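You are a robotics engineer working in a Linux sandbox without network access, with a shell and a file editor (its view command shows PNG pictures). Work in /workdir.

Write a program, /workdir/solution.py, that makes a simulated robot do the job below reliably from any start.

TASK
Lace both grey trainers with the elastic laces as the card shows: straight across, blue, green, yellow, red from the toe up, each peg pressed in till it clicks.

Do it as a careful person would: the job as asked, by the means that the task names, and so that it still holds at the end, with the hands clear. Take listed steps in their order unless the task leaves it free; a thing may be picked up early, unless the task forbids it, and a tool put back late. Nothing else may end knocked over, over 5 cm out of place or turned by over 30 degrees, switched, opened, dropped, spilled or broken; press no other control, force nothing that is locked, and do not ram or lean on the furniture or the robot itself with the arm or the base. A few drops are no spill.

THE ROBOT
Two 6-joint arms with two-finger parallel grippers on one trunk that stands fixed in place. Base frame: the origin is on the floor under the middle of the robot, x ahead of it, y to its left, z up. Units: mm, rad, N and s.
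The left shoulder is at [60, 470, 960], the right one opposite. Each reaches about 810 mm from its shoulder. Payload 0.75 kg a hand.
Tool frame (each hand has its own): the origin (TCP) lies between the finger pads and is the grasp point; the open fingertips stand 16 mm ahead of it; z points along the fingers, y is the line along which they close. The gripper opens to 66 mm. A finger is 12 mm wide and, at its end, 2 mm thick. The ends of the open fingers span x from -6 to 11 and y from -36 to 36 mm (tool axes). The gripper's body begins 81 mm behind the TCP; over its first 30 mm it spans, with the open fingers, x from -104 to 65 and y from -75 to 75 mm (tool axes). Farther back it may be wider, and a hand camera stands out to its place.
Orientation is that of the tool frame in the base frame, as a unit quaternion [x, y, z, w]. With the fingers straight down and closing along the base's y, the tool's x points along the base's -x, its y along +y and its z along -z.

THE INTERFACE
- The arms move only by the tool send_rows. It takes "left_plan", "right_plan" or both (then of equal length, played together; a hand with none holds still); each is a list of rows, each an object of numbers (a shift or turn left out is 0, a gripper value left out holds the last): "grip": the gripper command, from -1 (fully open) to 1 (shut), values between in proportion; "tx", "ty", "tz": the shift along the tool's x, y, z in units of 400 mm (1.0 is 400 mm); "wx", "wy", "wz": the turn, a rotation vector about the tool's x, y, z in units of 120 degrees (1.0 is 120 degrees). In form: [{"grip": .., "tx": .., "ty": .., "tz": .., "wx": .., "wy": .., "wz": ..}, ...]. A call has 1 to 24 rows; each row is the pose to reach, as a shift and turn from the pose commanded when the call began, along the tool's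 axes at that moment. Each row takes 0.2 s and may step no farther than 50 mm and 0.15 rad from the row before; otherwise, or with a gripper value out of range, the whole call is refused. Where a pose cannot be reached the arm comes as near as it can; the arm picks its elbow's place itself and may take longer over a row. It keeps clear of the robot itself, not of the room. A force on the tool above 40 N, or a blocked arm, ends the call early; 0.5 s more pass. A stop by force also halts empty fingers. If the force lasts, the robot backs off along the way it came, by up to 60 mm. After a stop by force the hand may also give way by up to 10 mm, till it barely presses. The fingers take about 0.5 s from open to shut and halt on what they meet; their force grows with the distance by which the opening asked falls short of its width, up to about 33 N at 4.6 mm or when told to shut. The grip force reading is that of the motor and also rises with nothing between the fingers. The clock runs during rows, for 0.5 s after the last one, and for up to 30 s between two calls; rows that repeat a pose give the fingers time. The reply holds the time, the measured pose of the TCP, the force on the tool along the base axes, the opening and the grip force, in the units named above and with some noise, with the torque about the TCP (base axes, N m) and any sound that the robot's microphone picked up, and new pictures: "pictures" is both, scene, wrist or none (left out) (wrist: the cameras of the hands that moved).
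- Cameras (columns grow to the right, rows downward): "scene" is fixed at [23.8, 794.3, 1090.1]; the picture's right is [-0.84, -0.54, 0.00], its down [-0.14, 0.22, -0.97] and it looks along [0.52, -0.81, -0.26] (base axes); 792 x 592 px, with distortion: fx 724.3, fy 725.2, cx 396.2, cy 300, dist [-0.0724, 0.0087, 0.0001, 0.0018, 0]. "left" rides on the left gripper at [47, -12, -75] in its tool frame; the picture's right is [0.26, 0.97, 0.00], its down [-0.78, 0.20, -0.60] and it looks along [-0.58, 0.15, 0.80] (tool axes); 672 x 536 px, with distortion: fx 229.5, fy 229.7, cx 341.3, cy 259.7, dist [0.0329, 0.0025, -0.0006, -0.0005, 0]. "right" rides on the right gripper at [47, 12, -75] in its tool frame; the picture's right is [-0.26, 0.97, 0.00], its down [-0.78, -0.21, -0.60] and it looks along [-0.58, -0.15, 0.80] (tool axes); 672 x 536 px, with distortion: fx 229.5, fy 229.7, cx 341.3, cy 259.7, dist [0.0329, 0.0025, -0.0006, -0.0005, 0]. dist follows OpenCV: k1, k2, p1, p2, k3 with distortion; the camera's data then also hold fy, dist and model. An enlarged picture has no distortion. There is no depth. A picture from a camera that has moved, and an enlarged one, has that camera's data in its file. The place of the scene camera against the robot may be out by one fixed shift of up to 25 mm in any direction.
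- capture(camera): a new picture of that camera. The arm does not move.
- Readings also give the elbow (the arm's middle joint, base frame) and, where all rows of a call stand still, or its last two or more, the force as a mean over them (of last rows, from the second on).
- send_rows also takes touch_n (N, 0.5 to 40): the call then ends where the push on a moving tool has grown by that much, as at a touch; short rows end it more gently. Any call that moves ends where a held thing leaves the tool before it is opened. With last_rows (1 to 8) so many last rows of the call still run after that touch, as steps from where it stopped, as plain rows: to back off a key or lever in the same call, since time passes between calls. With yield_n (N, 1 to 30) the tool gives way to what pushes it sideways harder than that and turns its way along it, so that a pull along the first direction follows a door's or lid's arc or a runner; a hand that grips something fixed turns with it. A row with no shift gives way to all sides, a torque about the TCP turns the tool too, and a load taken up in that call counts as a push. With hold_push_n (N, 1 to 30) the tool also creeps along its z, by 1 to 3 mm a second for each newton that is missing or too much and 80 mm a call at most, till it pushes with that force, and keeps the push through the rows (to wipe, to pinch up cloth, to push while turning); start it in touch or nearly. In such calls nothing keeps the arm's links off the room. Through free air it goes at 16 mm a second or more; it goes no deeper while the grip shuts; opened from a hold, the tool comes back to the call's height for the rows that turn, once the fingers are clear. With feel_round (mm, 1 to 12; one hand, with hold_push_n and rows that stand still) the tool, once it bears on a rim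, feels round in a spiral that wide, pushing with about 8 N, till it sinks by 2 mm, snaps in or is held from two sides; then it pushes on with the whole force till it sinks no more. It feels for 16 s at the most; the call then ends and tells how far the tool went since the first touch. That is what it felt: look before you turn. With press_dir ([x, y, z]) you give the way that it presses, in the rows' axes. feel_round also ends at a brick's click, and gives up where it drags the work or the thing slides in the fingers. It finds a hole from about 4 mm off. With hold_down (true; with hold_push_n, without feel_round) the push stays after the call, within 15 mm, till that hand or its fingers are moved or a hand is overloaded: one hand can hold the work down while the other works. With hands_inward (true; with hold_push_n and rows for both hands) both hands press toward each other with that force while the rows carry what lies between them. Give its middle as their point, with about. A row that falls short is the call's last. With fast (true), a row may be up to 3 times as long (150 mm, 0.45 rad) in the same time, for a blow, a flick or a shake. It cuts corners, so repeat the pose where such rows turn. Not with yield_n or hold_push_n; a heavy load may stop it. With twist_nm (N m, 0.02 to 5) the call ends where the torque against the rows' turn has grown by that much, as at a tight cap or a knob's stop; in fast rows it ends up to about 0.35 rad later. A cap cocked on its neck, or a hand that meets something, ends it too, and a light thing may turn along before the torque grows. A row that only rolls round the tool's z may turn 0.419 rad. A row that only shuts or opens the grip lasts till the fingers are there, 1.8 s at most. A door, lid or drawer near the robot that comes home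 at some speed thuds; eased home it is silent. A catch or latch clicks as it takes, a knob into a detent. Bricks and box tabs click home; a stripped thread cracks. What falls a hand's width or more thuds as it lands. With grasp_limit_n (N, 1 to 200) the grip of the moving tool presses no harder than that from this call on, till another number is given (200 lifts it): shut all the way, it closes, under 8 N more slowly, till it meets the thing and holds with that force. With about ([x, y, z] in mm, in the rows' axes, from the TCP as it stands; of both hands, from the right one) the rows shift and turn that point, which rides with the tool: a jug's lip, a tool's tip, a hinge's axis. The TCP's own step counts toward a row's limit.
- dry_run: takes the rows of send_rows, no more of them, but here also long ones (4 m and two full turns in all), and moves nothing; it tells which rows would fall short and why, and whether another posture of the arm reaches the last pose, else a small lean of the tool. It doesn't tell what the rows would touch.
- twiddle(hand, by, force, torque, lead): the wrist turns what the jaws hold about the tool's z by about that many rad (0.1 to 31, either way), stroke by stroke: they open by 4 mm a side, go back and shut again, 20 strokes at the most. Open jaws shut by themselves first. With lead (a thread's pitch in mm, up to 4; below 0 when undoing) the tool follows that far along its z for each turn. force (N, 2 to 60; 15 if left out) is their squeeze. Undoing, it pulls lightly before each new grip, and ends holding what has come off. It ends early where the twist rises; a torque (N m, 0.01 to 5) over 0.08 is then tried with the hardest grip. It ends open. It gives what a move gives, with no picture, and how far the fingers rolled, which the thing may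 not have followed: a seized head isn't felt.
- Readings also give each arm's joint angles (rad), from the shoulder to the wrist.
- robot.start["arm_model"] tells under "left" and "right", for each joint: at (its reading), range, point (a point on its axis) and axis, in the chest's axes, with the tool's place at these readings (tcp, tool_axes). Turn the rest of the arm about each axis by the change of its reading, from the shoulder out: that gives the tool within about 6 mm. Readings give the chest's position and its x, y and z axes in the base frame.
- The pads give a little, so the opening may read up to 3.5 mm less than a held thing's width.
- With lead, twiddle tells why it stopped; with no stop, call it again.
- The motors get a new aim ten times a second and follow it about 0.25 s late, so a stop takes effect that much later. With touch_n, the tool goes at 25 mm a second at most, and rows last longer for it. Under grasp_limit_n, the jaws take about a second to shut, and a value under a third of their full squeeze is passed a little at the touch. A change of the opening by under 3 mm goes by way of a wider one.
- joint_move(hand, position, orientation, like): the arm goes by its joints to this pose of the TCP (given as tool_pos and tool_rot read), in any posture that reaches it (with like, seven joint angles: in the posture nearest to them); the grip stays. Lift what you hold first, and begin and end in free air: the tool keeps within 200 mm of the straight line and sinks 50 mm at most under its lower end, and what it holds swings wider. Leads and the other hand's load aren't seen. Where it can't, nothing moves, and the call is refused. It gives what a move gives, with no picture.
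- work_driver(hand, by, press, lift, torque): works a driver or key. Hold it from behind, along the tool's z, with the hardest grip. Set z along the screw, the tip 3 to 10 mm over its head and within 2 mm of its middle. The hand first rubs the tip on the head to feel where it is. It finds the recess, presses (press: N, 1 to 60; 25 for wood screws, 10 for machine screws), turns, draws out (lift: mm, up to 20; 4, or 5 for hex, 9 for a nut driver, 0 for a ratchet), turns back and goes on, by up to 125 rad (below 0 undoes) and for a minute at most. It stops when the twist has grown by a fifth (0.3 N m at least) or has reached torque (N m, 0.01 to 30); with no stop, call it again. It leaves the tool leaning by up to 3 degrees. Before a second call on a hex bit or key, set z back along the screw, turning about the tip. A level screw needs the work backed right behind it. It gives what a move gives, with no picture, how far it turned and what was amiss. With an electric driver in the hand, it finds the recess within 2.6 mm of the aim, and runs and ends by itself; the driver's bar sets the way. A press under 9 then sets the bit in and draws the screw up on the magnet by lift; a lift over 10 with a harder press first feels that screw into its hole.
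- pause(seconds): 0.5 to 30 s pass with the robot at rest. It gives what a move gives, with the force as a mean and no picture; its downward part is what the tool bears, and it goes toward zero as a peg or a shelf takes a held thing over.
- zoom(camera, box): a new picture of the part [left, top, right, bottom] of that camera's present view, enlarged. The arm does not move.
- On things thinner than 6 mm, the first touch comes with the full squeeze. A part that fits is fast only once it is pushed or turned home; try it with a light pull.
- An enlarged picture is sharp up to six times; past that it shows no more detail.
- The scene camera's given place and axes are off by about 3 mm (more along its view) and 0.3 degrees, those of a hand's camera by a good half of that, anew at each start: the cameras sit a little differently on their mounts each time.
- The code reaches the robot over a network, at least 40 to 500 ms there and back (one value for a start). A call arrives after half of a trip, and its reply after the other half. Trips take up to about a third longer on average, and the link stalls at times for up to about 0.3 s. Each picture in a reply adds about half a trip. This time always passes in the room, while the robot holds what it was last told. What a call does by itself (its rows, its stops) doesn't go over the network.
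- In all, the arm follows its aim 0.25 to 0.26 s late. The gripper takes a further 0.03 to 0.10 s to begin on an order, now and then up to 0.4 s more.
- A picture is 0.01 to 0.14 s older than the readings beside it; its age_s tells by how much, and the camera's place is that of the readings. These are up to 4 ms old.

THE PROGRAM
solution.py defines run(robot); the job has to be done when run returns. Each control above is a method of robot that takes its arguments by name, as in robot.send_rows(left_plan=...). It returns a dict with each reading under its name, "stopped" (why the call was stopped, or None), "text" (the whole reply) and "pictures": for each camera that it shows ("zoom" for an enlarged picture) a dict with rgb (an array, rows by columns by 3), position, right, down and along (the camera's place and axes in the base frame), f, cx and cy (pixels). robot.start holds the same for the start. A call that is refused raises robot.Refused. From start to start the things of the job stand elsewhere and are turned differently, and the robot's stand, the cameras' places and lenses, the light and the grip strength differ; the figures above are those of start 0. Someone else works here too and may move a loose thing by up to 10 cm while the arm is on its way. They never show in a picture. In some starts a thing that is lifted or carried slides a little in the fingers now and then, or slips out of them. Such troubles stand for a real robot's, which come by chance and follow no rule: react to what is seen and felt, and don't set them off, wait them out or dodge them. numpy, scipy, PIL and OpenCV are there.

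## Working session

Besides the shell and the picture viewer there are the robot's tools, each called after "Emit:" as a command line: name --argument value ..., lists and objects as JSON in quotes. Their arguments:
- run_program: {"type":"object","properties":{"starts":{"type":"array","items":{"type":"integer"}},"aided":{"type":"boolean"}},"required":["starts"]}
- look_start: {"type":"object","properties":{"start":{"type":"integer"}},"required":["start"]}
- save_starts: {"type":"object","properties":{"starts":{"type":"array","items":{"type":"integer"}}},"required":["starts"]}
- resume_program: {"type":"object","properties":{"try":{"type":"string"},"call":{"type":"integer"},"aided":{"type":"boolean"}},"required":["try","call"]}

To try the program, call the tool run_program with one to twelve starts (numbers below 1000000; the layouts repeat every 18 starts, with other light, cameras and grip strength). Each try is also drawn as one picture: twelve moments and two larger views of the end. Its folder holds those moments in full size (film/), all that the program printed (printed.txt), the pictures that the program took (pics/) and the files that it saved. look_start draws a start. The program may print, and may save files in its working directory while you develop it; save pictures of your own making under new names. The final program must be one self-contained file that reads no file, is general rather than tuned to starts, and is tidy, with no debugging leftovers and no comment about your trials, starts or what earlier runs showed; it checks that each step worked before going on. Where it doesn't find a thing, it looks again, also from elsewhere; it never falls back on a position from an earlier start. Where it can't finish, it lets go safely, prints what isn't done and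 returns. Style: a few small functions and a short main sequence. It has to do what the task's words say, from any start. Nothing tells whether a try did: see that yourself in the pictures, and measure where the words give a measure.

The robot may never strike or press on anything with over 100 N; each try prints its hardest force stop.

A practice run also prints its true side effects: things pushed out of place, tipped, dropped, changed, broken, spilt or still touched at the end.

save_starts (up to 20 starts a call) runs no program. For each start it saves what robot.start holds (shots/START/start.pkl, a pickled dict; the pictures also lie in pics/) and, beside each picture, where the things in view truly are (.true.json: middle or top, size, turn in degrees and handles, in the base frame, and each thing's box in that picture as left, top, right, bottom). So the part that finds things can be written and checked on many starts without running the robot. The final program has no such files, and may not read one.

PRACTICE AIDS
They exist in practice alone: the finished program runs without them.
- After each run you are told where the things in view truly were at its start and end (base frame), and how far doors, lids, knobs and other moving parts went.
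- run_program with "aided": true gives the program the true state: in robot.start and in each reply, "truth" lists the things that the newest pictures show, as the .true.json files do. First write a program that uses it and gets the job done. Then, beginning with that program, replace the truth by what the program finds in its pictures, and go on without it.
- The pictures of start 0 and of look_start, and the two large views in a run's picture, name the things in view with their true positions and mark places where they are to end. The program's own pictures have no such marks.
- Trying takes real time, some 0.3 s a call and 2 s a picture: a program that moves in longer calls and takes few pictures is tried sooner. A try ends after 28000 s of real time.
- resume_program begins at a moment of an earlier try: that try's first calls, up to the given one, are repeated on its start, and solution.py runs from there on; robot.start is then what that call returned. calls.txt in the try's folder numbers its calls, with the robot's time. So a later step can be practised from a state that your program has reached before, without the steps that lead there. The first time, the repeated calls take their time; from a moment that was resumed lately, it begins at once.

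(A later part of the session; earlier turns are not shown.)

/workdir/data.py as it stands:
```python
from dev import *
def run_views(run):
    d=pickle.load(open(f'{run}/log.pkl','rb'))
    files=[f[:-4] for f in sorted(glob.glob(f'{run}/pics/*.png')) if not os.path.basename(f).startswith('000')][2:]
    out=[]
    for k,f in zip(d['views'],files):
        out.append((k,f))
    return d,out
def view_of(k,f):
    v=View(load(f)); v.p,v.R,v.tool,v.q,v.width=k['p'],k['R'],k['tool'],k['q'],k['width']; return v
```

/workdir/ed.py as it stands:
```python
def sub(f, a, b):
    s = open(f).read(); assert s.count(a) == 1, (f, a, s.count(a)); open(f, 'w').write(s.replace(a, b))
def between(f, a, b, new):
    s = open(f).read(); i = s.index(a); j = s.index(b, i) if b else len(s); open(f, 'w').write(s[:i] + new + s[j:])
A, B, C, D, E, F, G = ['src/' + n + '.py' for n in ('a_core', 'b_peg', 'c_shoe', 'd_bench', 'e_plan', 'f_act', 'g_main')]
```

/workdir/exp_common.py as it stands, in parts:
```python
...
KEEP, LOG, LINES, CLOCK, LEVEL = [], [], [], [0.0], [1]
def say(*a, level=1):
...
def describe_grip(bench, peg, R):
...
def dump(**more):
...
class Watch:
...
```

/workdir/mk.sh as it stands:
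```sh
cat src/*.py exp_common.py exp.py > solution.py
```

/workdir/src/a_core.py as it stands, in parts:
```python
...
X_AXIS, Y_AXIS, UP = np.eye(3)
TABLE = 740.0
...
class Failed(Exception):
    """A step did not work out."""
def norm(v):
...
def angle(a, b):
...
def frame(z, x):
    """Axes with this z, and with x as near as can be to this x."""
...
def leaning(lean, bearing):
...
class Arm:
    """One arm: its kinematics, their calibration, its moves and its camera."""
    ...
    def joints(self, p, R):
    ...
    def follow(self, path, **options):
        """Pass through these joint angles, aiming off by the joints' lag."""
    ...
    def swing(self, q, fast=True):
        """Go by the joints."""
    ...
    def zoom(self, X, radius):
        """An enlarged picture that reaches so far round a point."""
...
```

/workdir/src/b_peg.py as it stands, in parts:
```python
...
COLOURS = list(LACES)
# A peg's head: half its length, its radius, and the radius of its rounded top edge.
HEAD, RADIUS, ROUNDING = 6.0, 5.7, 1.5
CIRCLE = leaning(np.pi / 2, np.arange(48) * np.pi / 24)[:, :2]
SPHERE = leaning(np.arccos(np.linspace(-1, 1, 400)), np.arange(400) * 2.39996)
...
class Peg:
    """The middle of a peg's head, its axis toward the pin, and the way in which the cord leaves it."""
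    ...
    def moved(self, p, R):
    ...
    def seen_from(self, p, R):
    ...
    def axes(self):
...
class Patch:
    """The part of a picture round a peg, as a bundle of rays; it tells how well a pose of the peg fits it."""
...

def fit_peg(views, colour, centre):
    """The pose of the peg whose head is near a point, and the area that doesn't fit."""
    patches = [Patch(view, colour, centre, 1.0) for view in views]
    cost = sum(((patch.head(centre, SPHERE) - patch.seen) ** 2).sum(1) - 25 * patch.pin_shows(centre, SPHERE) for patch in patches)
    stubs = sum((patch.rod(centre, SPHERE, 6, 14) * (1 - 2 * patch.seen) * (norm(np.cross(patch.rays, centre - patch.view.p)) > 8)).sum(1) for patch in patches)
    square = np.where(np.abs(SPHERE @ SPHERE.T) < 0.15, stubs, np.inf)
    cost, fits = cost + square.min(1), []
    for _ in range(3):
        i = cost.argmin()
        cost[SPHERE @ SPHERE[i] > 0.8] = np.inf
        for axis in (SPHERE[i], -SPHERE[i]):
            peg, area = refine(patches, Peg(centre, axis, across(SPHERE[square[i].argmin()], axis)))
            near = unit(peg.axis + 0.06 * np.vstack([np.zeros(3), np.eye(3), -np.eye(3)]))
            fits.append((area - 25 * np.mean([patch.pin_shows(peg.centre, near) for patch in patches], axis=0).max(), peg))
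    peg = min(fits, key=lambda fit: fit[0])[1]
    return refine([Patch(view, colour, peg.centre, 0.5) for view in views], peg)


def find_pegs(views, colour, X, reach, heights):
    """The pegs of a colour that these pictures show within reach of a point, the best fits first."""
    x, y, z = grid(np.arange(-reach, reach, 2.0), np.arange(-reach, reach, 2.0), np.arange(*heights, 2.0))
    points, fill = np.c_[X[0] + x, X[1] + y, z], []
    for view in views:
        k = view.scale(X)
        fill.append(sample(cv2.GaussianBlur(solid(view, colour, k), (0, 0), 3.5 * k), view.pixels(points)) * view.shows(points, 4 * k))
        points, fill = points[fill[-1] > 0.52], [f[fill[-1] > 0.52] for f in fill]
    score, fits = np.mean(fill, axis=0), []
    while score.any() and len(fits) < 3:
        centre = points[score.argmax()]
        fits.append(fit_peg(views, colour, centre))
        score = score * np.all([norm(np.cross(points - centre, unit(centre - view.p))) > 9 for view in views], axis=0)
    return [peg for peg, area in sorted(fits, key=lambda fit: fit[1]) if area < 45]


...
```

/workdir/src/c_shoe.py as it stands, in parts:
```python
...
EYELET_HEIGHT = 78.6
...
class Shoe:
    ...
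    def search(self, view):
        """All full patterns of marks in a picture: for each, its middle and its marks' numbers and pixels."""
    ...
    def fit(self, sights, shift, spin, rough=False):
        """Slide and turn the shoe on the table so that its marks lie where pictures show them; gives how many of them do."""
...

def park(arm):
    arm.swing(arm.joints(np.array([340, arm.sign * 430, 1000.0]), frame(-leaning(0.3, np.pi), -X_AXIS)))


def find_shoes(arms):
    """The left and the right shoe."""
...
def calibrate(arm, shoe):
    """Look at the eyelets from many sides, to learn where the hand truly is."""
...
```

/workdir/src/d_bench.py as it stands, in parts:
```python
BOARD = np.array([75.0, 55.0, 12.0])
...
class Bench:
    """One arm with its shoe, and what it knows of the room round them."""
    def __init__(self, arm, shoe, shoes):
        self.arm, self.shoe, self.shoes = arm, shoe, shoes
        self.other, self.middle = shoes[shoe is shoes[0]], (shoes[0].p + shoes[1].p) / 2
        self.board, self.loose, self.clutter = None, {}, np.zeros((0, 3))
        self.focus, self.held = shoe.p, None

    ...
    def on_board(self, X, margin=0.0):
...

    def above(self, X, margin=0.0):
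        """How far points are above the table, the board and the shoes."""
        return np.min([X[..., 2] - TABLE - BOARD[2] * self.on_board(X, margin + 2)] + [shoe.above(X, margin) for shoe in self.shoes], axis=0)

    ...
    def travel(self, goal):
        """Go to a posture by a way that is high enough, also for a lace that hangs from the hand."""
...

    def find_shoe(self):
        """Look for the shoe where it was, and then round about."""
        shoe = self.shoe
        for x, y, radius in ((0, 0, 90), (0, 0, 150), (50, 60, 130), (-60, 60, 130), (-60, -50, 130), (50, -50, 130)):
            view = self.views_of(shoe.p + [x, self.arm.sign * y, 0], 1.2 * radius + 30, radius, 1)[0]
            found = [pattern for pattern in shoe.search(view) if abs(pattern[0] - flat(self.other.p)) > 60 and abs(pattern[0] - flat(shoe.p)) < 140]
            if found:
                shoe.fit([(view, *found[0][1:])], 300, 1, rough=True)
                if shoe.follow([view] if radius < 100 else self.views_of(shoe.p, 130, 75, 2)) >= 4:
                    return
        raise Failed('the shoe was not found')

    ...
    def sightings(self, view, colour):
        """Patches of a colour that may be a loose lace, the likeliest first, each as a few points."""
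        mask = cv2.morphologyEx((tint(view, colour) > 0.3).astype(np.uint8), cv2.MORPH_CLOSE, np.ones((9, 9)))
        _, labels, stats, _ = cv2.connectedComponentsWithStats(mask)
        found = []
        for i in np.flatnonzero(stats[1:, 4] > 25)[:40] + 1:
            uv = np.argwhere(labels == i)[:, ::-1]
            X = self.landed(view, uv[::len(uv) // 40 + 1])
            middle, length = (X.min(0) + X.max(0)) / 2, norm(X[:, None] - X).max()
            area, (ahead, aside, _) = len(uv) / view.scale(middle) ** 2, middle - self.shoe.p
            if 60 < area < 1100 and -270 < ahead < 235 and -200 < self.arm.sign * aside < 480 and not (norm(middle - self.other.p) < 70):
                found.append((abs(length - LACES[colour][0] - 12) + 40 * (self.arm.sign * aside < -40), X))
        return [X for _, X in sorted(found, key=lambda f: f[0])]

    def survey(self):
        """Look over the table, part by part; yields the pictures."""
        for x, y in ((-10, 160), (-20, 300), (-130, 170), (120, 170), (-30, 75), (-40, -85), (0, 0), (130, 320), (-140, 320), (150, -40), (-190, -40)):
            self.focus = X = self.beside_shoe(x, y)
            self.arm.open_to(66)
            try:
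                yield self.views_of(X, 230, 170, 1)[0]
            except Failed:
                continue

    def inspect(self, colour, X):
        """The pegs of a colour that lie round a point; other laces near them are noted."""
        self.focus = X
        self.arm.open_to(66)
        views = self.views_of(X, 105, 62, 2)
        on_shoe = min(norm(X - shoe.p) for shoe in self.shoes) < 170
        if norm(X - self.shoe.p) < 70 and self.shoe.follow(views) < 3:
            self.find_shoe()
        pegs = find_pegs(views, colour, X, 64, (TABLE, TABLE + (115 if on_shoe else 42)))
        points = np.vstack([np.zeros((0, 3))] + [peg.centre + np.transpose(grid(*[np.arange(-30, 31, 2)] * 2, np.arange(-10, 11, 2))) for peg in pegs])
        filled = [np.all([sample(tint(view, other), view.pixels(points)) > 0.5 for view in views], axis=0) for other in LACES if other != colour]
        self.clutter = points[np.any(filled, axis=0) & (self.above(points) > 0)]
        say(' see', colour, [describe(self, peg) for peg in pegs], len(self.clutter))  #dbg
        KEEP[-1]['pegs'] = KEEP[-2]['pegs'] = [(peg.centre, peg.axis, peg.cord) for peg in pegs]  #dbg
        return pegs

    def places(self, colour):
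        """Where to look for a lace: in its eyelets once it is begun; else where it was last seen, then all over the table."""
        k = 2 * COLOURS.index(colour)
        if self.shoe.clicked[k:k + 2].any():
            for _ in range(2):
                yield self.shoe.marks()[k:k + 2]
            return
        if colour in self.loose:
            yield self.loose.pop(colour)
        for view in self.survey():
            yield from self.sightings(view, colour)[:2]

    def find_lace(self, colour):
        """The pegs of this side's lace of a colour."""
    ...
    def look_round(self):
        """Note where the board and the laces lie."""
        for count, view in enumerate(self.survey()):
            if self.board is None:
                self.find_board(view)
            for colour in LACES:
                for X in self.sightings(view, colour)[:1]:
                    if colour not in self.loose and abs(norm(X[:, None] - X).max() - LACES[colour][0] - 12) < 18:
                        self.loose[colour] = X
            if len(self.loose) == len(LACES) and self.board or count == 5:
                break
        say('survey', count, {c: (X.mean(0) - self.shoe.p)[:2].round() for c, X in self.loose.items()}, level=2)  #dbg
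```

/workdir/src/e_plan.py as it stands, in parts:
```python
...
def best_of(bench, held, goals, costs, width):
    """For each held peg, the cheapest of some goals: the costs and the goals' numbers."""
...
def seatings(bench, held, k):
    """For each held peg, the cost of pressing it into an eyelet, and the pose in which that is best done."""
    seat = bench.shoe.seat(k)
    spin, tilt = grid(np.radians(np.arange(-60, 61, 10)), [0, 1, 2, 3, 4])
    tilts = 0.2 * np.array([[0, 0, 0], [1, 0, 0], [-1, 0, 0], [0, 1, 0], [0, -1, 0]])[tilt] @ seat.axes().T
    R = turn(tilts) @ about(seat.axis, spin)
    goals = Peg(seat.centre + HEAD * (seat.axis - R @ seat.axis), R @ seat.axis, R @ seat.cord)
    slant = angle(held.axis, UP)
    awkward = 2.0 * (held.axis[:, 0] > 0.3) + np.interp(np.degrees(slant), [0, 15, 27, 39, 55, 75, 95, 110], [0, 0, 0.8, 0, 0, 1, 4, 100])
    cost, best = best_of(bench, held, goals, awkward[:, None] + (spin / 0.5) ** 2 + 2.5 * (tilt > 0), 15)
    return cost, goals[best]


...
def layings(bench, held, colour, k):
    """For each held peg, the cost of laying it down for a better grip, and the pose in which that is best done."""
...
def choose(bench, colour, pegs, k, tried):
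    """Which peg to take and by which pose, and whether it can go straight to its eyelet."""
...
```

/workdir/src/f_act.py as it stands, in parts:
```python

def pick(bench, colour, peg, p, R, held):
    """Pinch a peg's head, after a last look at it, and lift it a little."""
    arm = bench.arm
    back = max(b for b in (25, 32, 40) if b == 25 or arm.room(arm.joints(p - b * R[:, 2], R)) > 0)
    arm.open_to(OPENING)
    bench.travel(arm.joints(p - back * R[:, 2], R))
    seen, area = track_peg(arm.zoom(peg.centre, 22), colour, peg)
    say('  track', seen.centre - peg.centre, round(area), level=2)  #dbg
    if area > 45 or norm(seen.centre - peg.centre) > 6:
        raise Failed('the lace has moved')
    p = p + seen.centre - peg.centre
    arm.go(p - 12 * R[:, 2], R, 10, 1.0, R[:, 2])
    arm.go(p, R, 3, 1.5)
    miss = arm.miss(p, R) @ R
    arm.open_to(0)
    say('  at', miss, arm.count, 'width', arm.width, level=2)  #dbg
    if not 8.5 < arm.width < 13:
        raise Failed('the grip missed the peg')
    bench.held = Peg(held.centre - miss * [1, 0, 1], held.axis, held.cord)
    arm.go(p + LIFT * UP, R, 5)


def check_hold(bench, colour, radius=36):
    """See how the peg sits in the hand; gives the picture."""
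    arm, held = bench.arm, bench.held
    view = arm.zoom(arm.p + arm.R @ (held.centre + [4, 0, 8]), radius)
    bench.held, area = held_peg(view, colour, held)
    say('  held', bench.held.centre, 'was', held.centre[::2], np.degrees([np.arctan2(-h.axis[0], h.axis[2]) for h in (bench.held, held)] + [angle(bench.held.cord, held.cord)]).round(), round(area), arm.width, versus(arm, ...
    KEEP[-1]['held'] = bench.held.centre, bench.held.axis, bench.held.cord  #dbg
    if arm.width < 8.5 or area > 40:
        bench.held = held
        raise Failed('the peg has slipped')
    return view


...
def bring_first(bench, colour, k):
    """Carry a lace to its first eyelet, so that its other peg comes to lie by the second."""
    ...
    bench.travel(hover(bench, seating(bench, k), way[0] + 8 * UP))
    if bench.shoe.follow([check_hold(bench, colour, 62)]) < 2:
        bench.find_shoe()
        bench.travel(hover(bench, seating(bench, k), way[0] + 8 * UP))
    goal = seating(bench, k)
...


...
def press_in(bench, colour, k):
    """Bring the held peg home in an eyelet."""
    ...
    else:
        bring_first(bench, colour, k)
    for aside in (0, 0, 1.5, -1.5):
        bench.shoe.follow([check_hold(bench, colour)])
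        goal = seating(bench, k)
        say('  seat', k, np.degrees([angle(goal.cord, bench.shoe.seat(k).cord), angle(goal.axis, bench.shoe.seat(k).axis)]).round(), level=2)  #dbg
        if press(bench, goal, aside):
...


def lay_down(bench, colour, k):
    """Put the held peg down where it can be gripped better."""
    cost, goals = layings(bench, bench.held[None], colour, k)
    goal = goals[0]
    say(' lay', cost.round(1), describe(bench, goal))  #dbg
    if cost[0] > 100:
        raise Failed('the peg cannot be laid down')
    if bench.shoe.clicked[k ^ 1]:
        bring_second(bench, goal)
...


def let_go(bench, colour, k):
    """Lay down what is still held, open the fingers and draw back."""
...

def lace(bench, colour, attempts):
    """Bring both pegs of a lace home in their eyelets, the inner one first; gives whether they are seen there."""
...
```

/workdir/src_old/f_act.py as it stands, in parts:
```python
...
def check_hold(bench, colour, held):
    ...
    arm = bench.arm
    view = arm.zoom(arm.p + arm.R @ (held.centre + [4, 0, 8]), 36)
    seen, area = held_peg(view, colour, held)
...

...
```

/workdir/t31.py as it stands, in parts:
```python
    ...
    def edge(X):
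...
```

View /workdir/v/a.png

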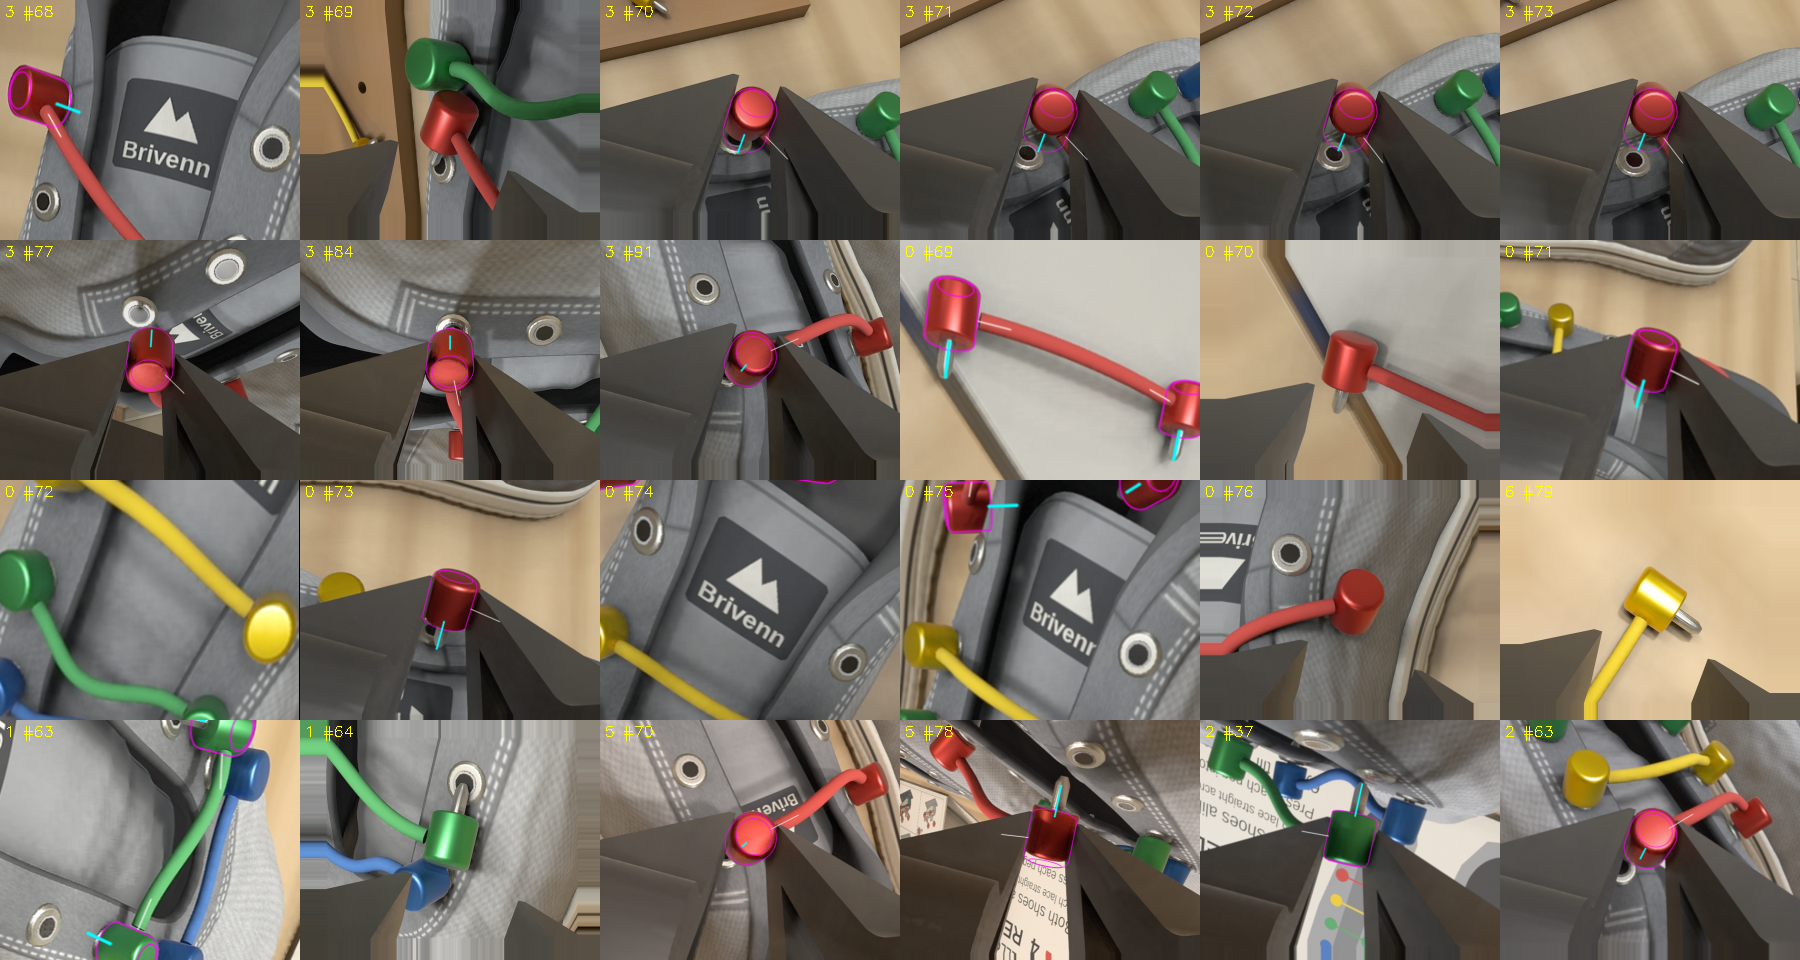

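```bash
cd /workdir && python - <<'E'
import glob,re,numpy as np
X=np.array([[float(x) for x in re.search(r'seated (\d) \[(.*)\]',l)[2].split()]+[int(l.split()[3])] for f in glob.glob('runs/022_start*/log.txt') for l in open(f) if ' seated ' in l])
print(len(X)); 
for k in range(8): print(k,(X[:,3]==k).sum(),np.median(X[X[:,3]==k,:3],axis=0).round(1),X[X[:,3]==k,:3].std(0).round(1))
print(np.sort(X[:,2]).round(1))
E
python - <<'E'
from ed import *
# pegs can't stand on their pins
sub(B,'''def fit_peg(views, colour, centre):
    """The pose of the peg whose head is near a point, and the area that doesn't fit."""
    patches = [Patch(view, colour, centre, 1.0) for view in views]
    cost = sum(''','''def fit_peg(views, colour, centre, floor):
    """The pose of the peg whose head is near a point, and the area that doesn't fit. Its pin doesn't reach below the floor."""
    def sunk(centre, axis):
        return 8 * np.maximum(floor - 2 - (centre + PIN_TIP * axis)[..., 2], 0)
    patches = [Patch(view, colour, centre, 1.0) for view in views]
    cost = sunk(centre, SPHERE) + sum(''')
sub(B,"fits.append((area - 25 *","fits.append((area + sunk(peg.centre, peg.axis) - 25 *")
sub(B,"def find_pegs(views, colour, X, reach, heights):","def find_pegs(views, colour, X, reach, heights, floor):")
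sub(B,"fits.append(fit_peg(views, colour, centre))","fits.append(fit_peg(views, colour, centre, floor(centre)))")
sub(B,"# A peg's head: half its length, its radius, and the radius of its rounded top edge.\nHEAD, RADIUS, ROUNDING = 6.0, 5.7, 1.5","# A peg: half its head's length, the head's radius and that of its rounded top edge, and how far the pin reaches from its middle.\nHEAD, RADIUS, ROUNDING, PIN_TIP = 6.0, 5.7, 1.5, 14.0")
sub(D,'''    def above(self, X, margin=0.0):
        """How far points are above the table, the board and the shoes."""
        return np.min([X[..., 2] - TABLE - BOARD[2] * self.on_board(X, margin + 2)] + ''','''    def floor(self, X, margin=-6.0):
        return TABLE + BOARD[2] * self.on_board(X, margin)

    def above(self, X, margin=0.0):
        """How far points are above the table, the board and the shoes."""
        return np.min([X[..., 2] - self.floor(X, margin + 2)] + ''')
sub(D,"(TABLE, TABLE + (115 if on_shoe else 42)))","(TABLE, TABLE + (115 if on_shoe else 60)), self.floor)")
# wider search, own side first
sub(D,"-200 < self.arm.sign * aside < 480 and","-200 < self.arm.sign * aside < 680 and")
sub(D," + 40 * (self.arm.sign * aside < -40), X))",", X))")
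sub(D,"for x, y in ((-10, 160), (-20, 300), (-130, 170), (120, 170), (-30, 75), (-40, -85), (0, 0), (130, 320), (-140, 320), (150, -40), (-190, -40)):",
"for x, y in ((-10, 160), (-20, 300), (-130, 170), (120, 170), (-30, 75), (130, 320), (-120, 320), (0, 0), (-40, -85), (150, -40), (-170, -40),\n                     (-80, 450), (80, 450), (-80, 570), (80, 570)):")
sub(D,"""        for view in self.survey():
            yield from self.sightings(view, colour)[:2]
""","""        across_the_shoe = []
        for view in self.survey():
            for X in self.sightings(view, colour)[:3]:
                if self.own(X):
                    yield X
                else:
                    across_the_shoe.append(X)
        yield from across_the_shoe
""")
sub(D,"    def survey(self):","""    def own(self, X):
        return self.arm.sign * (X[:, 1].mean() - self.shoe.p[1]) > -60

    def survey(self):""")
sub(D,"if colour not in self.loose and abs(","if colour not in self.loose and self.own(X) and abs(")
sub(D,"self.focus, self.held = shoe.p, None","self.focus, self.held, self.taken_at = shoe.p, None, None")
# seatings
sub(E,"tilts = 0.2 * np.array","tilts = 0.1 * np.array")
between(E,"    slant = angle(held.axis, UP)\n","    cost, best = best_of(bench, held, goals, awkward","""    slant, viewed = np.degrees([angle(held.axis, UP), angle(held.axis, held.centre - bench.arm.eye[0])])
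    awkward = (1.5 * (held.axis[:, 0] > 0.3) + np.interp(slant, [60, 75, 85, 95, 115, 125], [0, 0.6, 2, 6, 14, 100])
               + np.interp(viewed, [10, 20, 28, 72, 85, 100, 112], [4, 1, 0, 0, 2, 2, 0]))
""")
sub(F,"    bench.held = Peg(held.centre - miss * [1, 0, 1], held.axis, held.cord)\n","    bench.held, bench.taken_at = Peg(held.centre - miss * [1, 0, 1], held.axis, held.cord), (p, R)\n")
sub(F,'''    """Put the held peg down where it can be gripped better."""
    cost, goals = layings(bench, bench.held[None], colour, k)
    goal = goals[0]
''','''    """Put the held peg down where it can be gripped better, or else where it was taken from."""
    cost, goals = layings(bench, bench.held[None], colour, k)
    goal = goals[0] if cost[0] < 30 else bench.held.moved(bench.taken_at[0] + 3 * UP, bench.taken_at[1])
''')
sub(F,"""    if cost[0] > 100:
        raise Failed('the peg cannot be laid down')
""","")
sub(F,"""    if bench.shoe.follow([check_hold(bench, colour, 62)]) < 2:
""","""    check_hold(bench, colour)
    if bench.shoe.follow([bench.arm.zoom(bench.shoe.p, 60)]) < 2:
""")
sub(F,"def check_hold(bench, colour, radius=36):","def check_hold(bench, colour):")
sub(F,"arm.R @ (held.centre + [4, 0, 8]), radius)","arm.R @ (held.centre + [4, 0, 8]), 36)")
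sub(F,"for aside in (0, 0, 1.5, -1.5):","for aside in (0, 0, np.random.choice([-1.5, 1.5])):")
between(F,"def lace(bench",None,'''def note_home(shoe, colour, pegs):
    """Bring up to date which pegs of a lace are home; gives those that aren't."""
    free = list(pegs)
    for k in 2 * COLOURS.index(colour) + np.arange(2):
        seat = shoe.seat(k)
        peg = min(pegs, key=lambda peg: norm(peg.centre - seat.centre))
        off = norm(peg.centre - seat.centre)
        if off < 6: say('  seated', k, shoe.clicked[k], peg.seen_from(seat.centre, seat.axes()).centre, np.degrees(angle(peg.axis, seat.axis)).round(), level=2)  #dbg
        if off < (3.5 if shoe.clicked[k] else 1.5 * (abs(peg.axis @ seat.axis) > 0.97)):
            shoe.clicked[k] = True
            free.remove(peg)
        elif len(pegs) == 2:
            shoe.clicked[k] = False
    return free


def lace(bench, colour, attempts):
    """Bring both pegs of a lace home in their eyelets, the inner one first; gives whether they are seen there."""
    shoe, tried, outer = bench.shoe, [], 2 * COLOURS.index(colour)
    for _ in range(attempts):
        k = outer
        try:
            free = note_home(shoe, colour, bench.find_lace(colour))
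            if shoe.clicked[outer:outer + 2].all():
                return True
            k = outer + (not shoe.clicked[outer + 1])
            peg, (p, R), held, direct = choose(bench, colour, free, k, tried)
            say(' take', k, direct, describe_grip(bench, peg, R))  #dbg
            tried.append((peg.centre, R))
            pick(bench, colour, peg, p, R, held)
            if direct:
                press_in(bench, colour, k)
            else:
                check_hold(bench, colour)
        except Failed as trouble:
            say(' FAILED', trouble)  #dbg
        let_go(bench, colour, k)
    return False
''')
open(G,'w').write('''

def retry(step, times=3):
    for _ in range(times - 1):
        with suppress(Failed):
            return step()
    return step()


def withdraw(bench):
    """Take an arm out of the other one's way."""
    bench.focus = bench.shoe.p
    retry(lambda: bench.travel(parked(bench.arm)))


def prepare(robot):
    """Find the shoes, and for each arm calibrate it on its shoe and look over its side of the table."""
    arms = [Arm(robot, side) for side in ('left', 'right')]
    for arm in arms:
        retry(lambda: arm.swing(parked(arm)))
    shoes = retry(lambda: find_shoes(arms))
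    benches = [Bench(arm, shoe, shoes) for arm, shoe in zip(arms, shoes)]
    for bench in benches:
        retry(bench.get_ready)
        OUT[bench.arm.side] = dict(offsets=bench.arm.offsets, mount=bench.arm.mount, p=bench.shoe.p, R=bench.shoe.R, eye=bench.arm.eye)  #dbg
        withdraw(bench)
    return benches


def run(robot):
    undone = {(side, colour) for side in ('left', 'right') for colour in COLOURS}
    try:
        benches = prepare(robot)
        for colour in COLOURS:
            for bench in benches:
                if lace(bench, colour, ATTEMPTS):
                    undone.discard((bench.arm.side, colour))
                say('LACE', bench.arm.side, colour, int((bench.arm.side, colour) not in undone))  #dbg
                withdraw(bench)
    except Failed as trouble:
        print('Stopped:', trouble)
    for side, colour in sorted(undone):
        print('Not done: the %s lace of the %s shoe' % (colour, side))
''')
sub(C,"""def park(arm):
    arm.swing(arm.joints(np.array([340, arm.sign * 430, 1000.0]), frame(-leaning(0.3, np.pi), -X_AXIS)))
""","""def parked(arm):
    return arm.joints(np.array([340, arm.sign * 430, 1000.0]), frame(-leaning(0.3, np.pi), -X_AXIS))
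""")
sub(C,"            park(arm)\n","            arm.swing(parked(arm))\n")
open(D,'a').write('''
    def get_ready(self):
        """Calibrate the arm on its shoe, which is sought anew if that fails, and look round."""
        try:
            calibrate(self.arm, self.shoe)
        except Failed:
            self.arm.offsets, self.arm.mount = np.zeros((2, 6))
            self.shoe.p[2], self.shoe.R = TABLE + EYELET_HEIGHT, frame(UP, self.shoe.R[:, 0])
            self.find_shoe(sure=False)
            raise
        self.look_round()
''')
sub(D,"def find_shoe(self):","def find_shoe(self, sure=True):")
sub(D,"                if shoe.follow([view] if radius","                if not sure or shoe.follow([view] if radius")
sub(F,"\n\ndef pick(bench","\n\nATTEMPTS = 12\n\n\ndef pick(bench")
open('exp.py','w').write('''
OUT = {}
main = run
def run(robot):
    t0 = time.process_time(); LEVEL[0] = 0
    try: main(Watch(robot))
    except Exception: say(traceback.format_exc()[-700:], level=0)
    finally: dump(out=OUT); print('cpu', round(time.process_time() - t0))
''')
E
sh mk.sh; python -c "import solution"; cat > t39.py <<'E'
from data import *
# re-fit the inspections of run 022 with the new head model
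import re
ch=[];ar=[]
for n in (0,6,3):
    d,vs=run_views(f'runs/022_start{n}')
    for l in open(f'runs/022_start{n}/log.txt'):
        w=l.split()
        if len(w)>3 and w[2]=='see':
            i=int(w[1][1:]); ks=vs[i-2:i]
            if 'inspect' not in ks[0][0]['by'] or ks[0][0]['by'][1]!='inspect': continue
            V=[view_of(*k) for k in ks]; X=ks[0][0]['args'][0]
            P=find_pegs(V,w[3],X,64,(TABLE,TABLE+115),lambda X:TABLE); O=[Peg(*g) for g in ks[0][0]['pegs']]
            if len(P)!=len(O): print(n,i,len(O),len(P))
            for g in P:
                if not O: continue
                o=min(O,key=lambda o:norm(o.centre-g.centre)); a=np.degrees(angle(o.axis,g.axis)); ch.append((a,norm(o.centre-g.centre)))
                if a>20: print(n,i,w[3],g.centre.round(),o.axis,g.axis)
print(np.percentile(ch,[50,90],axis=0))
E
timeout 500 python t39.py
```

```text
94
0 10 [ 0.2 -0.2 -0.2] [1.5 0.5 0.8]
1 18 [0.4 0.2 0. ] [0.2 0.3 0.4]
2 9 [ 0.4 -0.3 -0.1] [2.  0.4 0.9]
3 16 [0.5 0.3 0.1] [0.2 0.2 0.3]
4 4 [ 0.6 -0.3 -0.2] [0.2 0.5 0.5]
5 12 [0.2 0.4 0.4] [0.2 0.2 0.3]
6 6 [ 0.4 -0.4 -0.2] [0.5 0.5 0.7]
7 19 [0.6 0.  0.2] [0.3 0.2 0.4]
[-2.3 -1.8 -1.8 -1.6 -1.5 -1.3 -1.2 -1.1 -0.8 -0.8 -0.8 -0.7 -0.7 -0.6
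 -0.5 -0.5 -0.4 -0.4 -0.4 -0.4 -0.4 -0.4 -0.3 -0.3 -0.3 -0.2 -0.2 -0.2
 -0.2 -0.2 -0.2 -0.1 -0.1 -0.1 -0.1  0.   0.   0.  -0.   0.   0.   0.
 -0.   0.   0.   0.1  0.1  0.1  0.1  0.1  0.1  0.1  0.1  0.1  0.1  0.2
  0.2  0.2  0.2  0.2  0.2  0.2  0.2  0.2  0.2  0.2  0.2  0.3  0.3  0.3
  0.3  0.3  0.3  0.3  0.3  0.3  0.4  0.4  0.4  0.4  0.4  0.5  0.5  0.5
  0.5  0.5  0.5  0.6  0.6  0.6  0.7  0.7  0.8  0.9]
0 75 red [470.  87. 819.] [-0.4   0.58 -0.71] [ 0.26 -0.65 -0.71]
0 86 red [500. 149. 832.] [-0.7   0.5  -0.51] [ 0.64 -0.11 -0.76]
6 78 yellow [365. 267. 746.] [-0.05  0.03 -1.  ] [ 0.04 -0.11  0.99]
[[1.58 0.29]
 [5.28 0.49]]
```

```bash
cd /workdir
sh mk.sh && python -c "import solution" && tail -45 src/g_main.py | head -5 && python - <<'E'
import ast,builtins,re
src=open('/workdir/solution.py').read()
try:
    import pyflakes.api,pyflakes.reporter; pyflakes.api.check(src,'s')
except ImportError:
    import solution,symtable
    def walk(t):
        for s in t.get_symbols():
            if s.is_global() and s.is_referenced() and not hasattr(solution,s.get_name()) and not hasattr(builtins,s.get_name()): print('undefined',s.get_name(),t.get_name())
        for c in t.get_children(): walk(c)
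    walk(symtable.symtable(src,'s','exec'))
E
```

```text
def retry(step, times=3):
    for _ in range(times - 1):
        with suppress(Failed):
undefined x top
undefined y top
```

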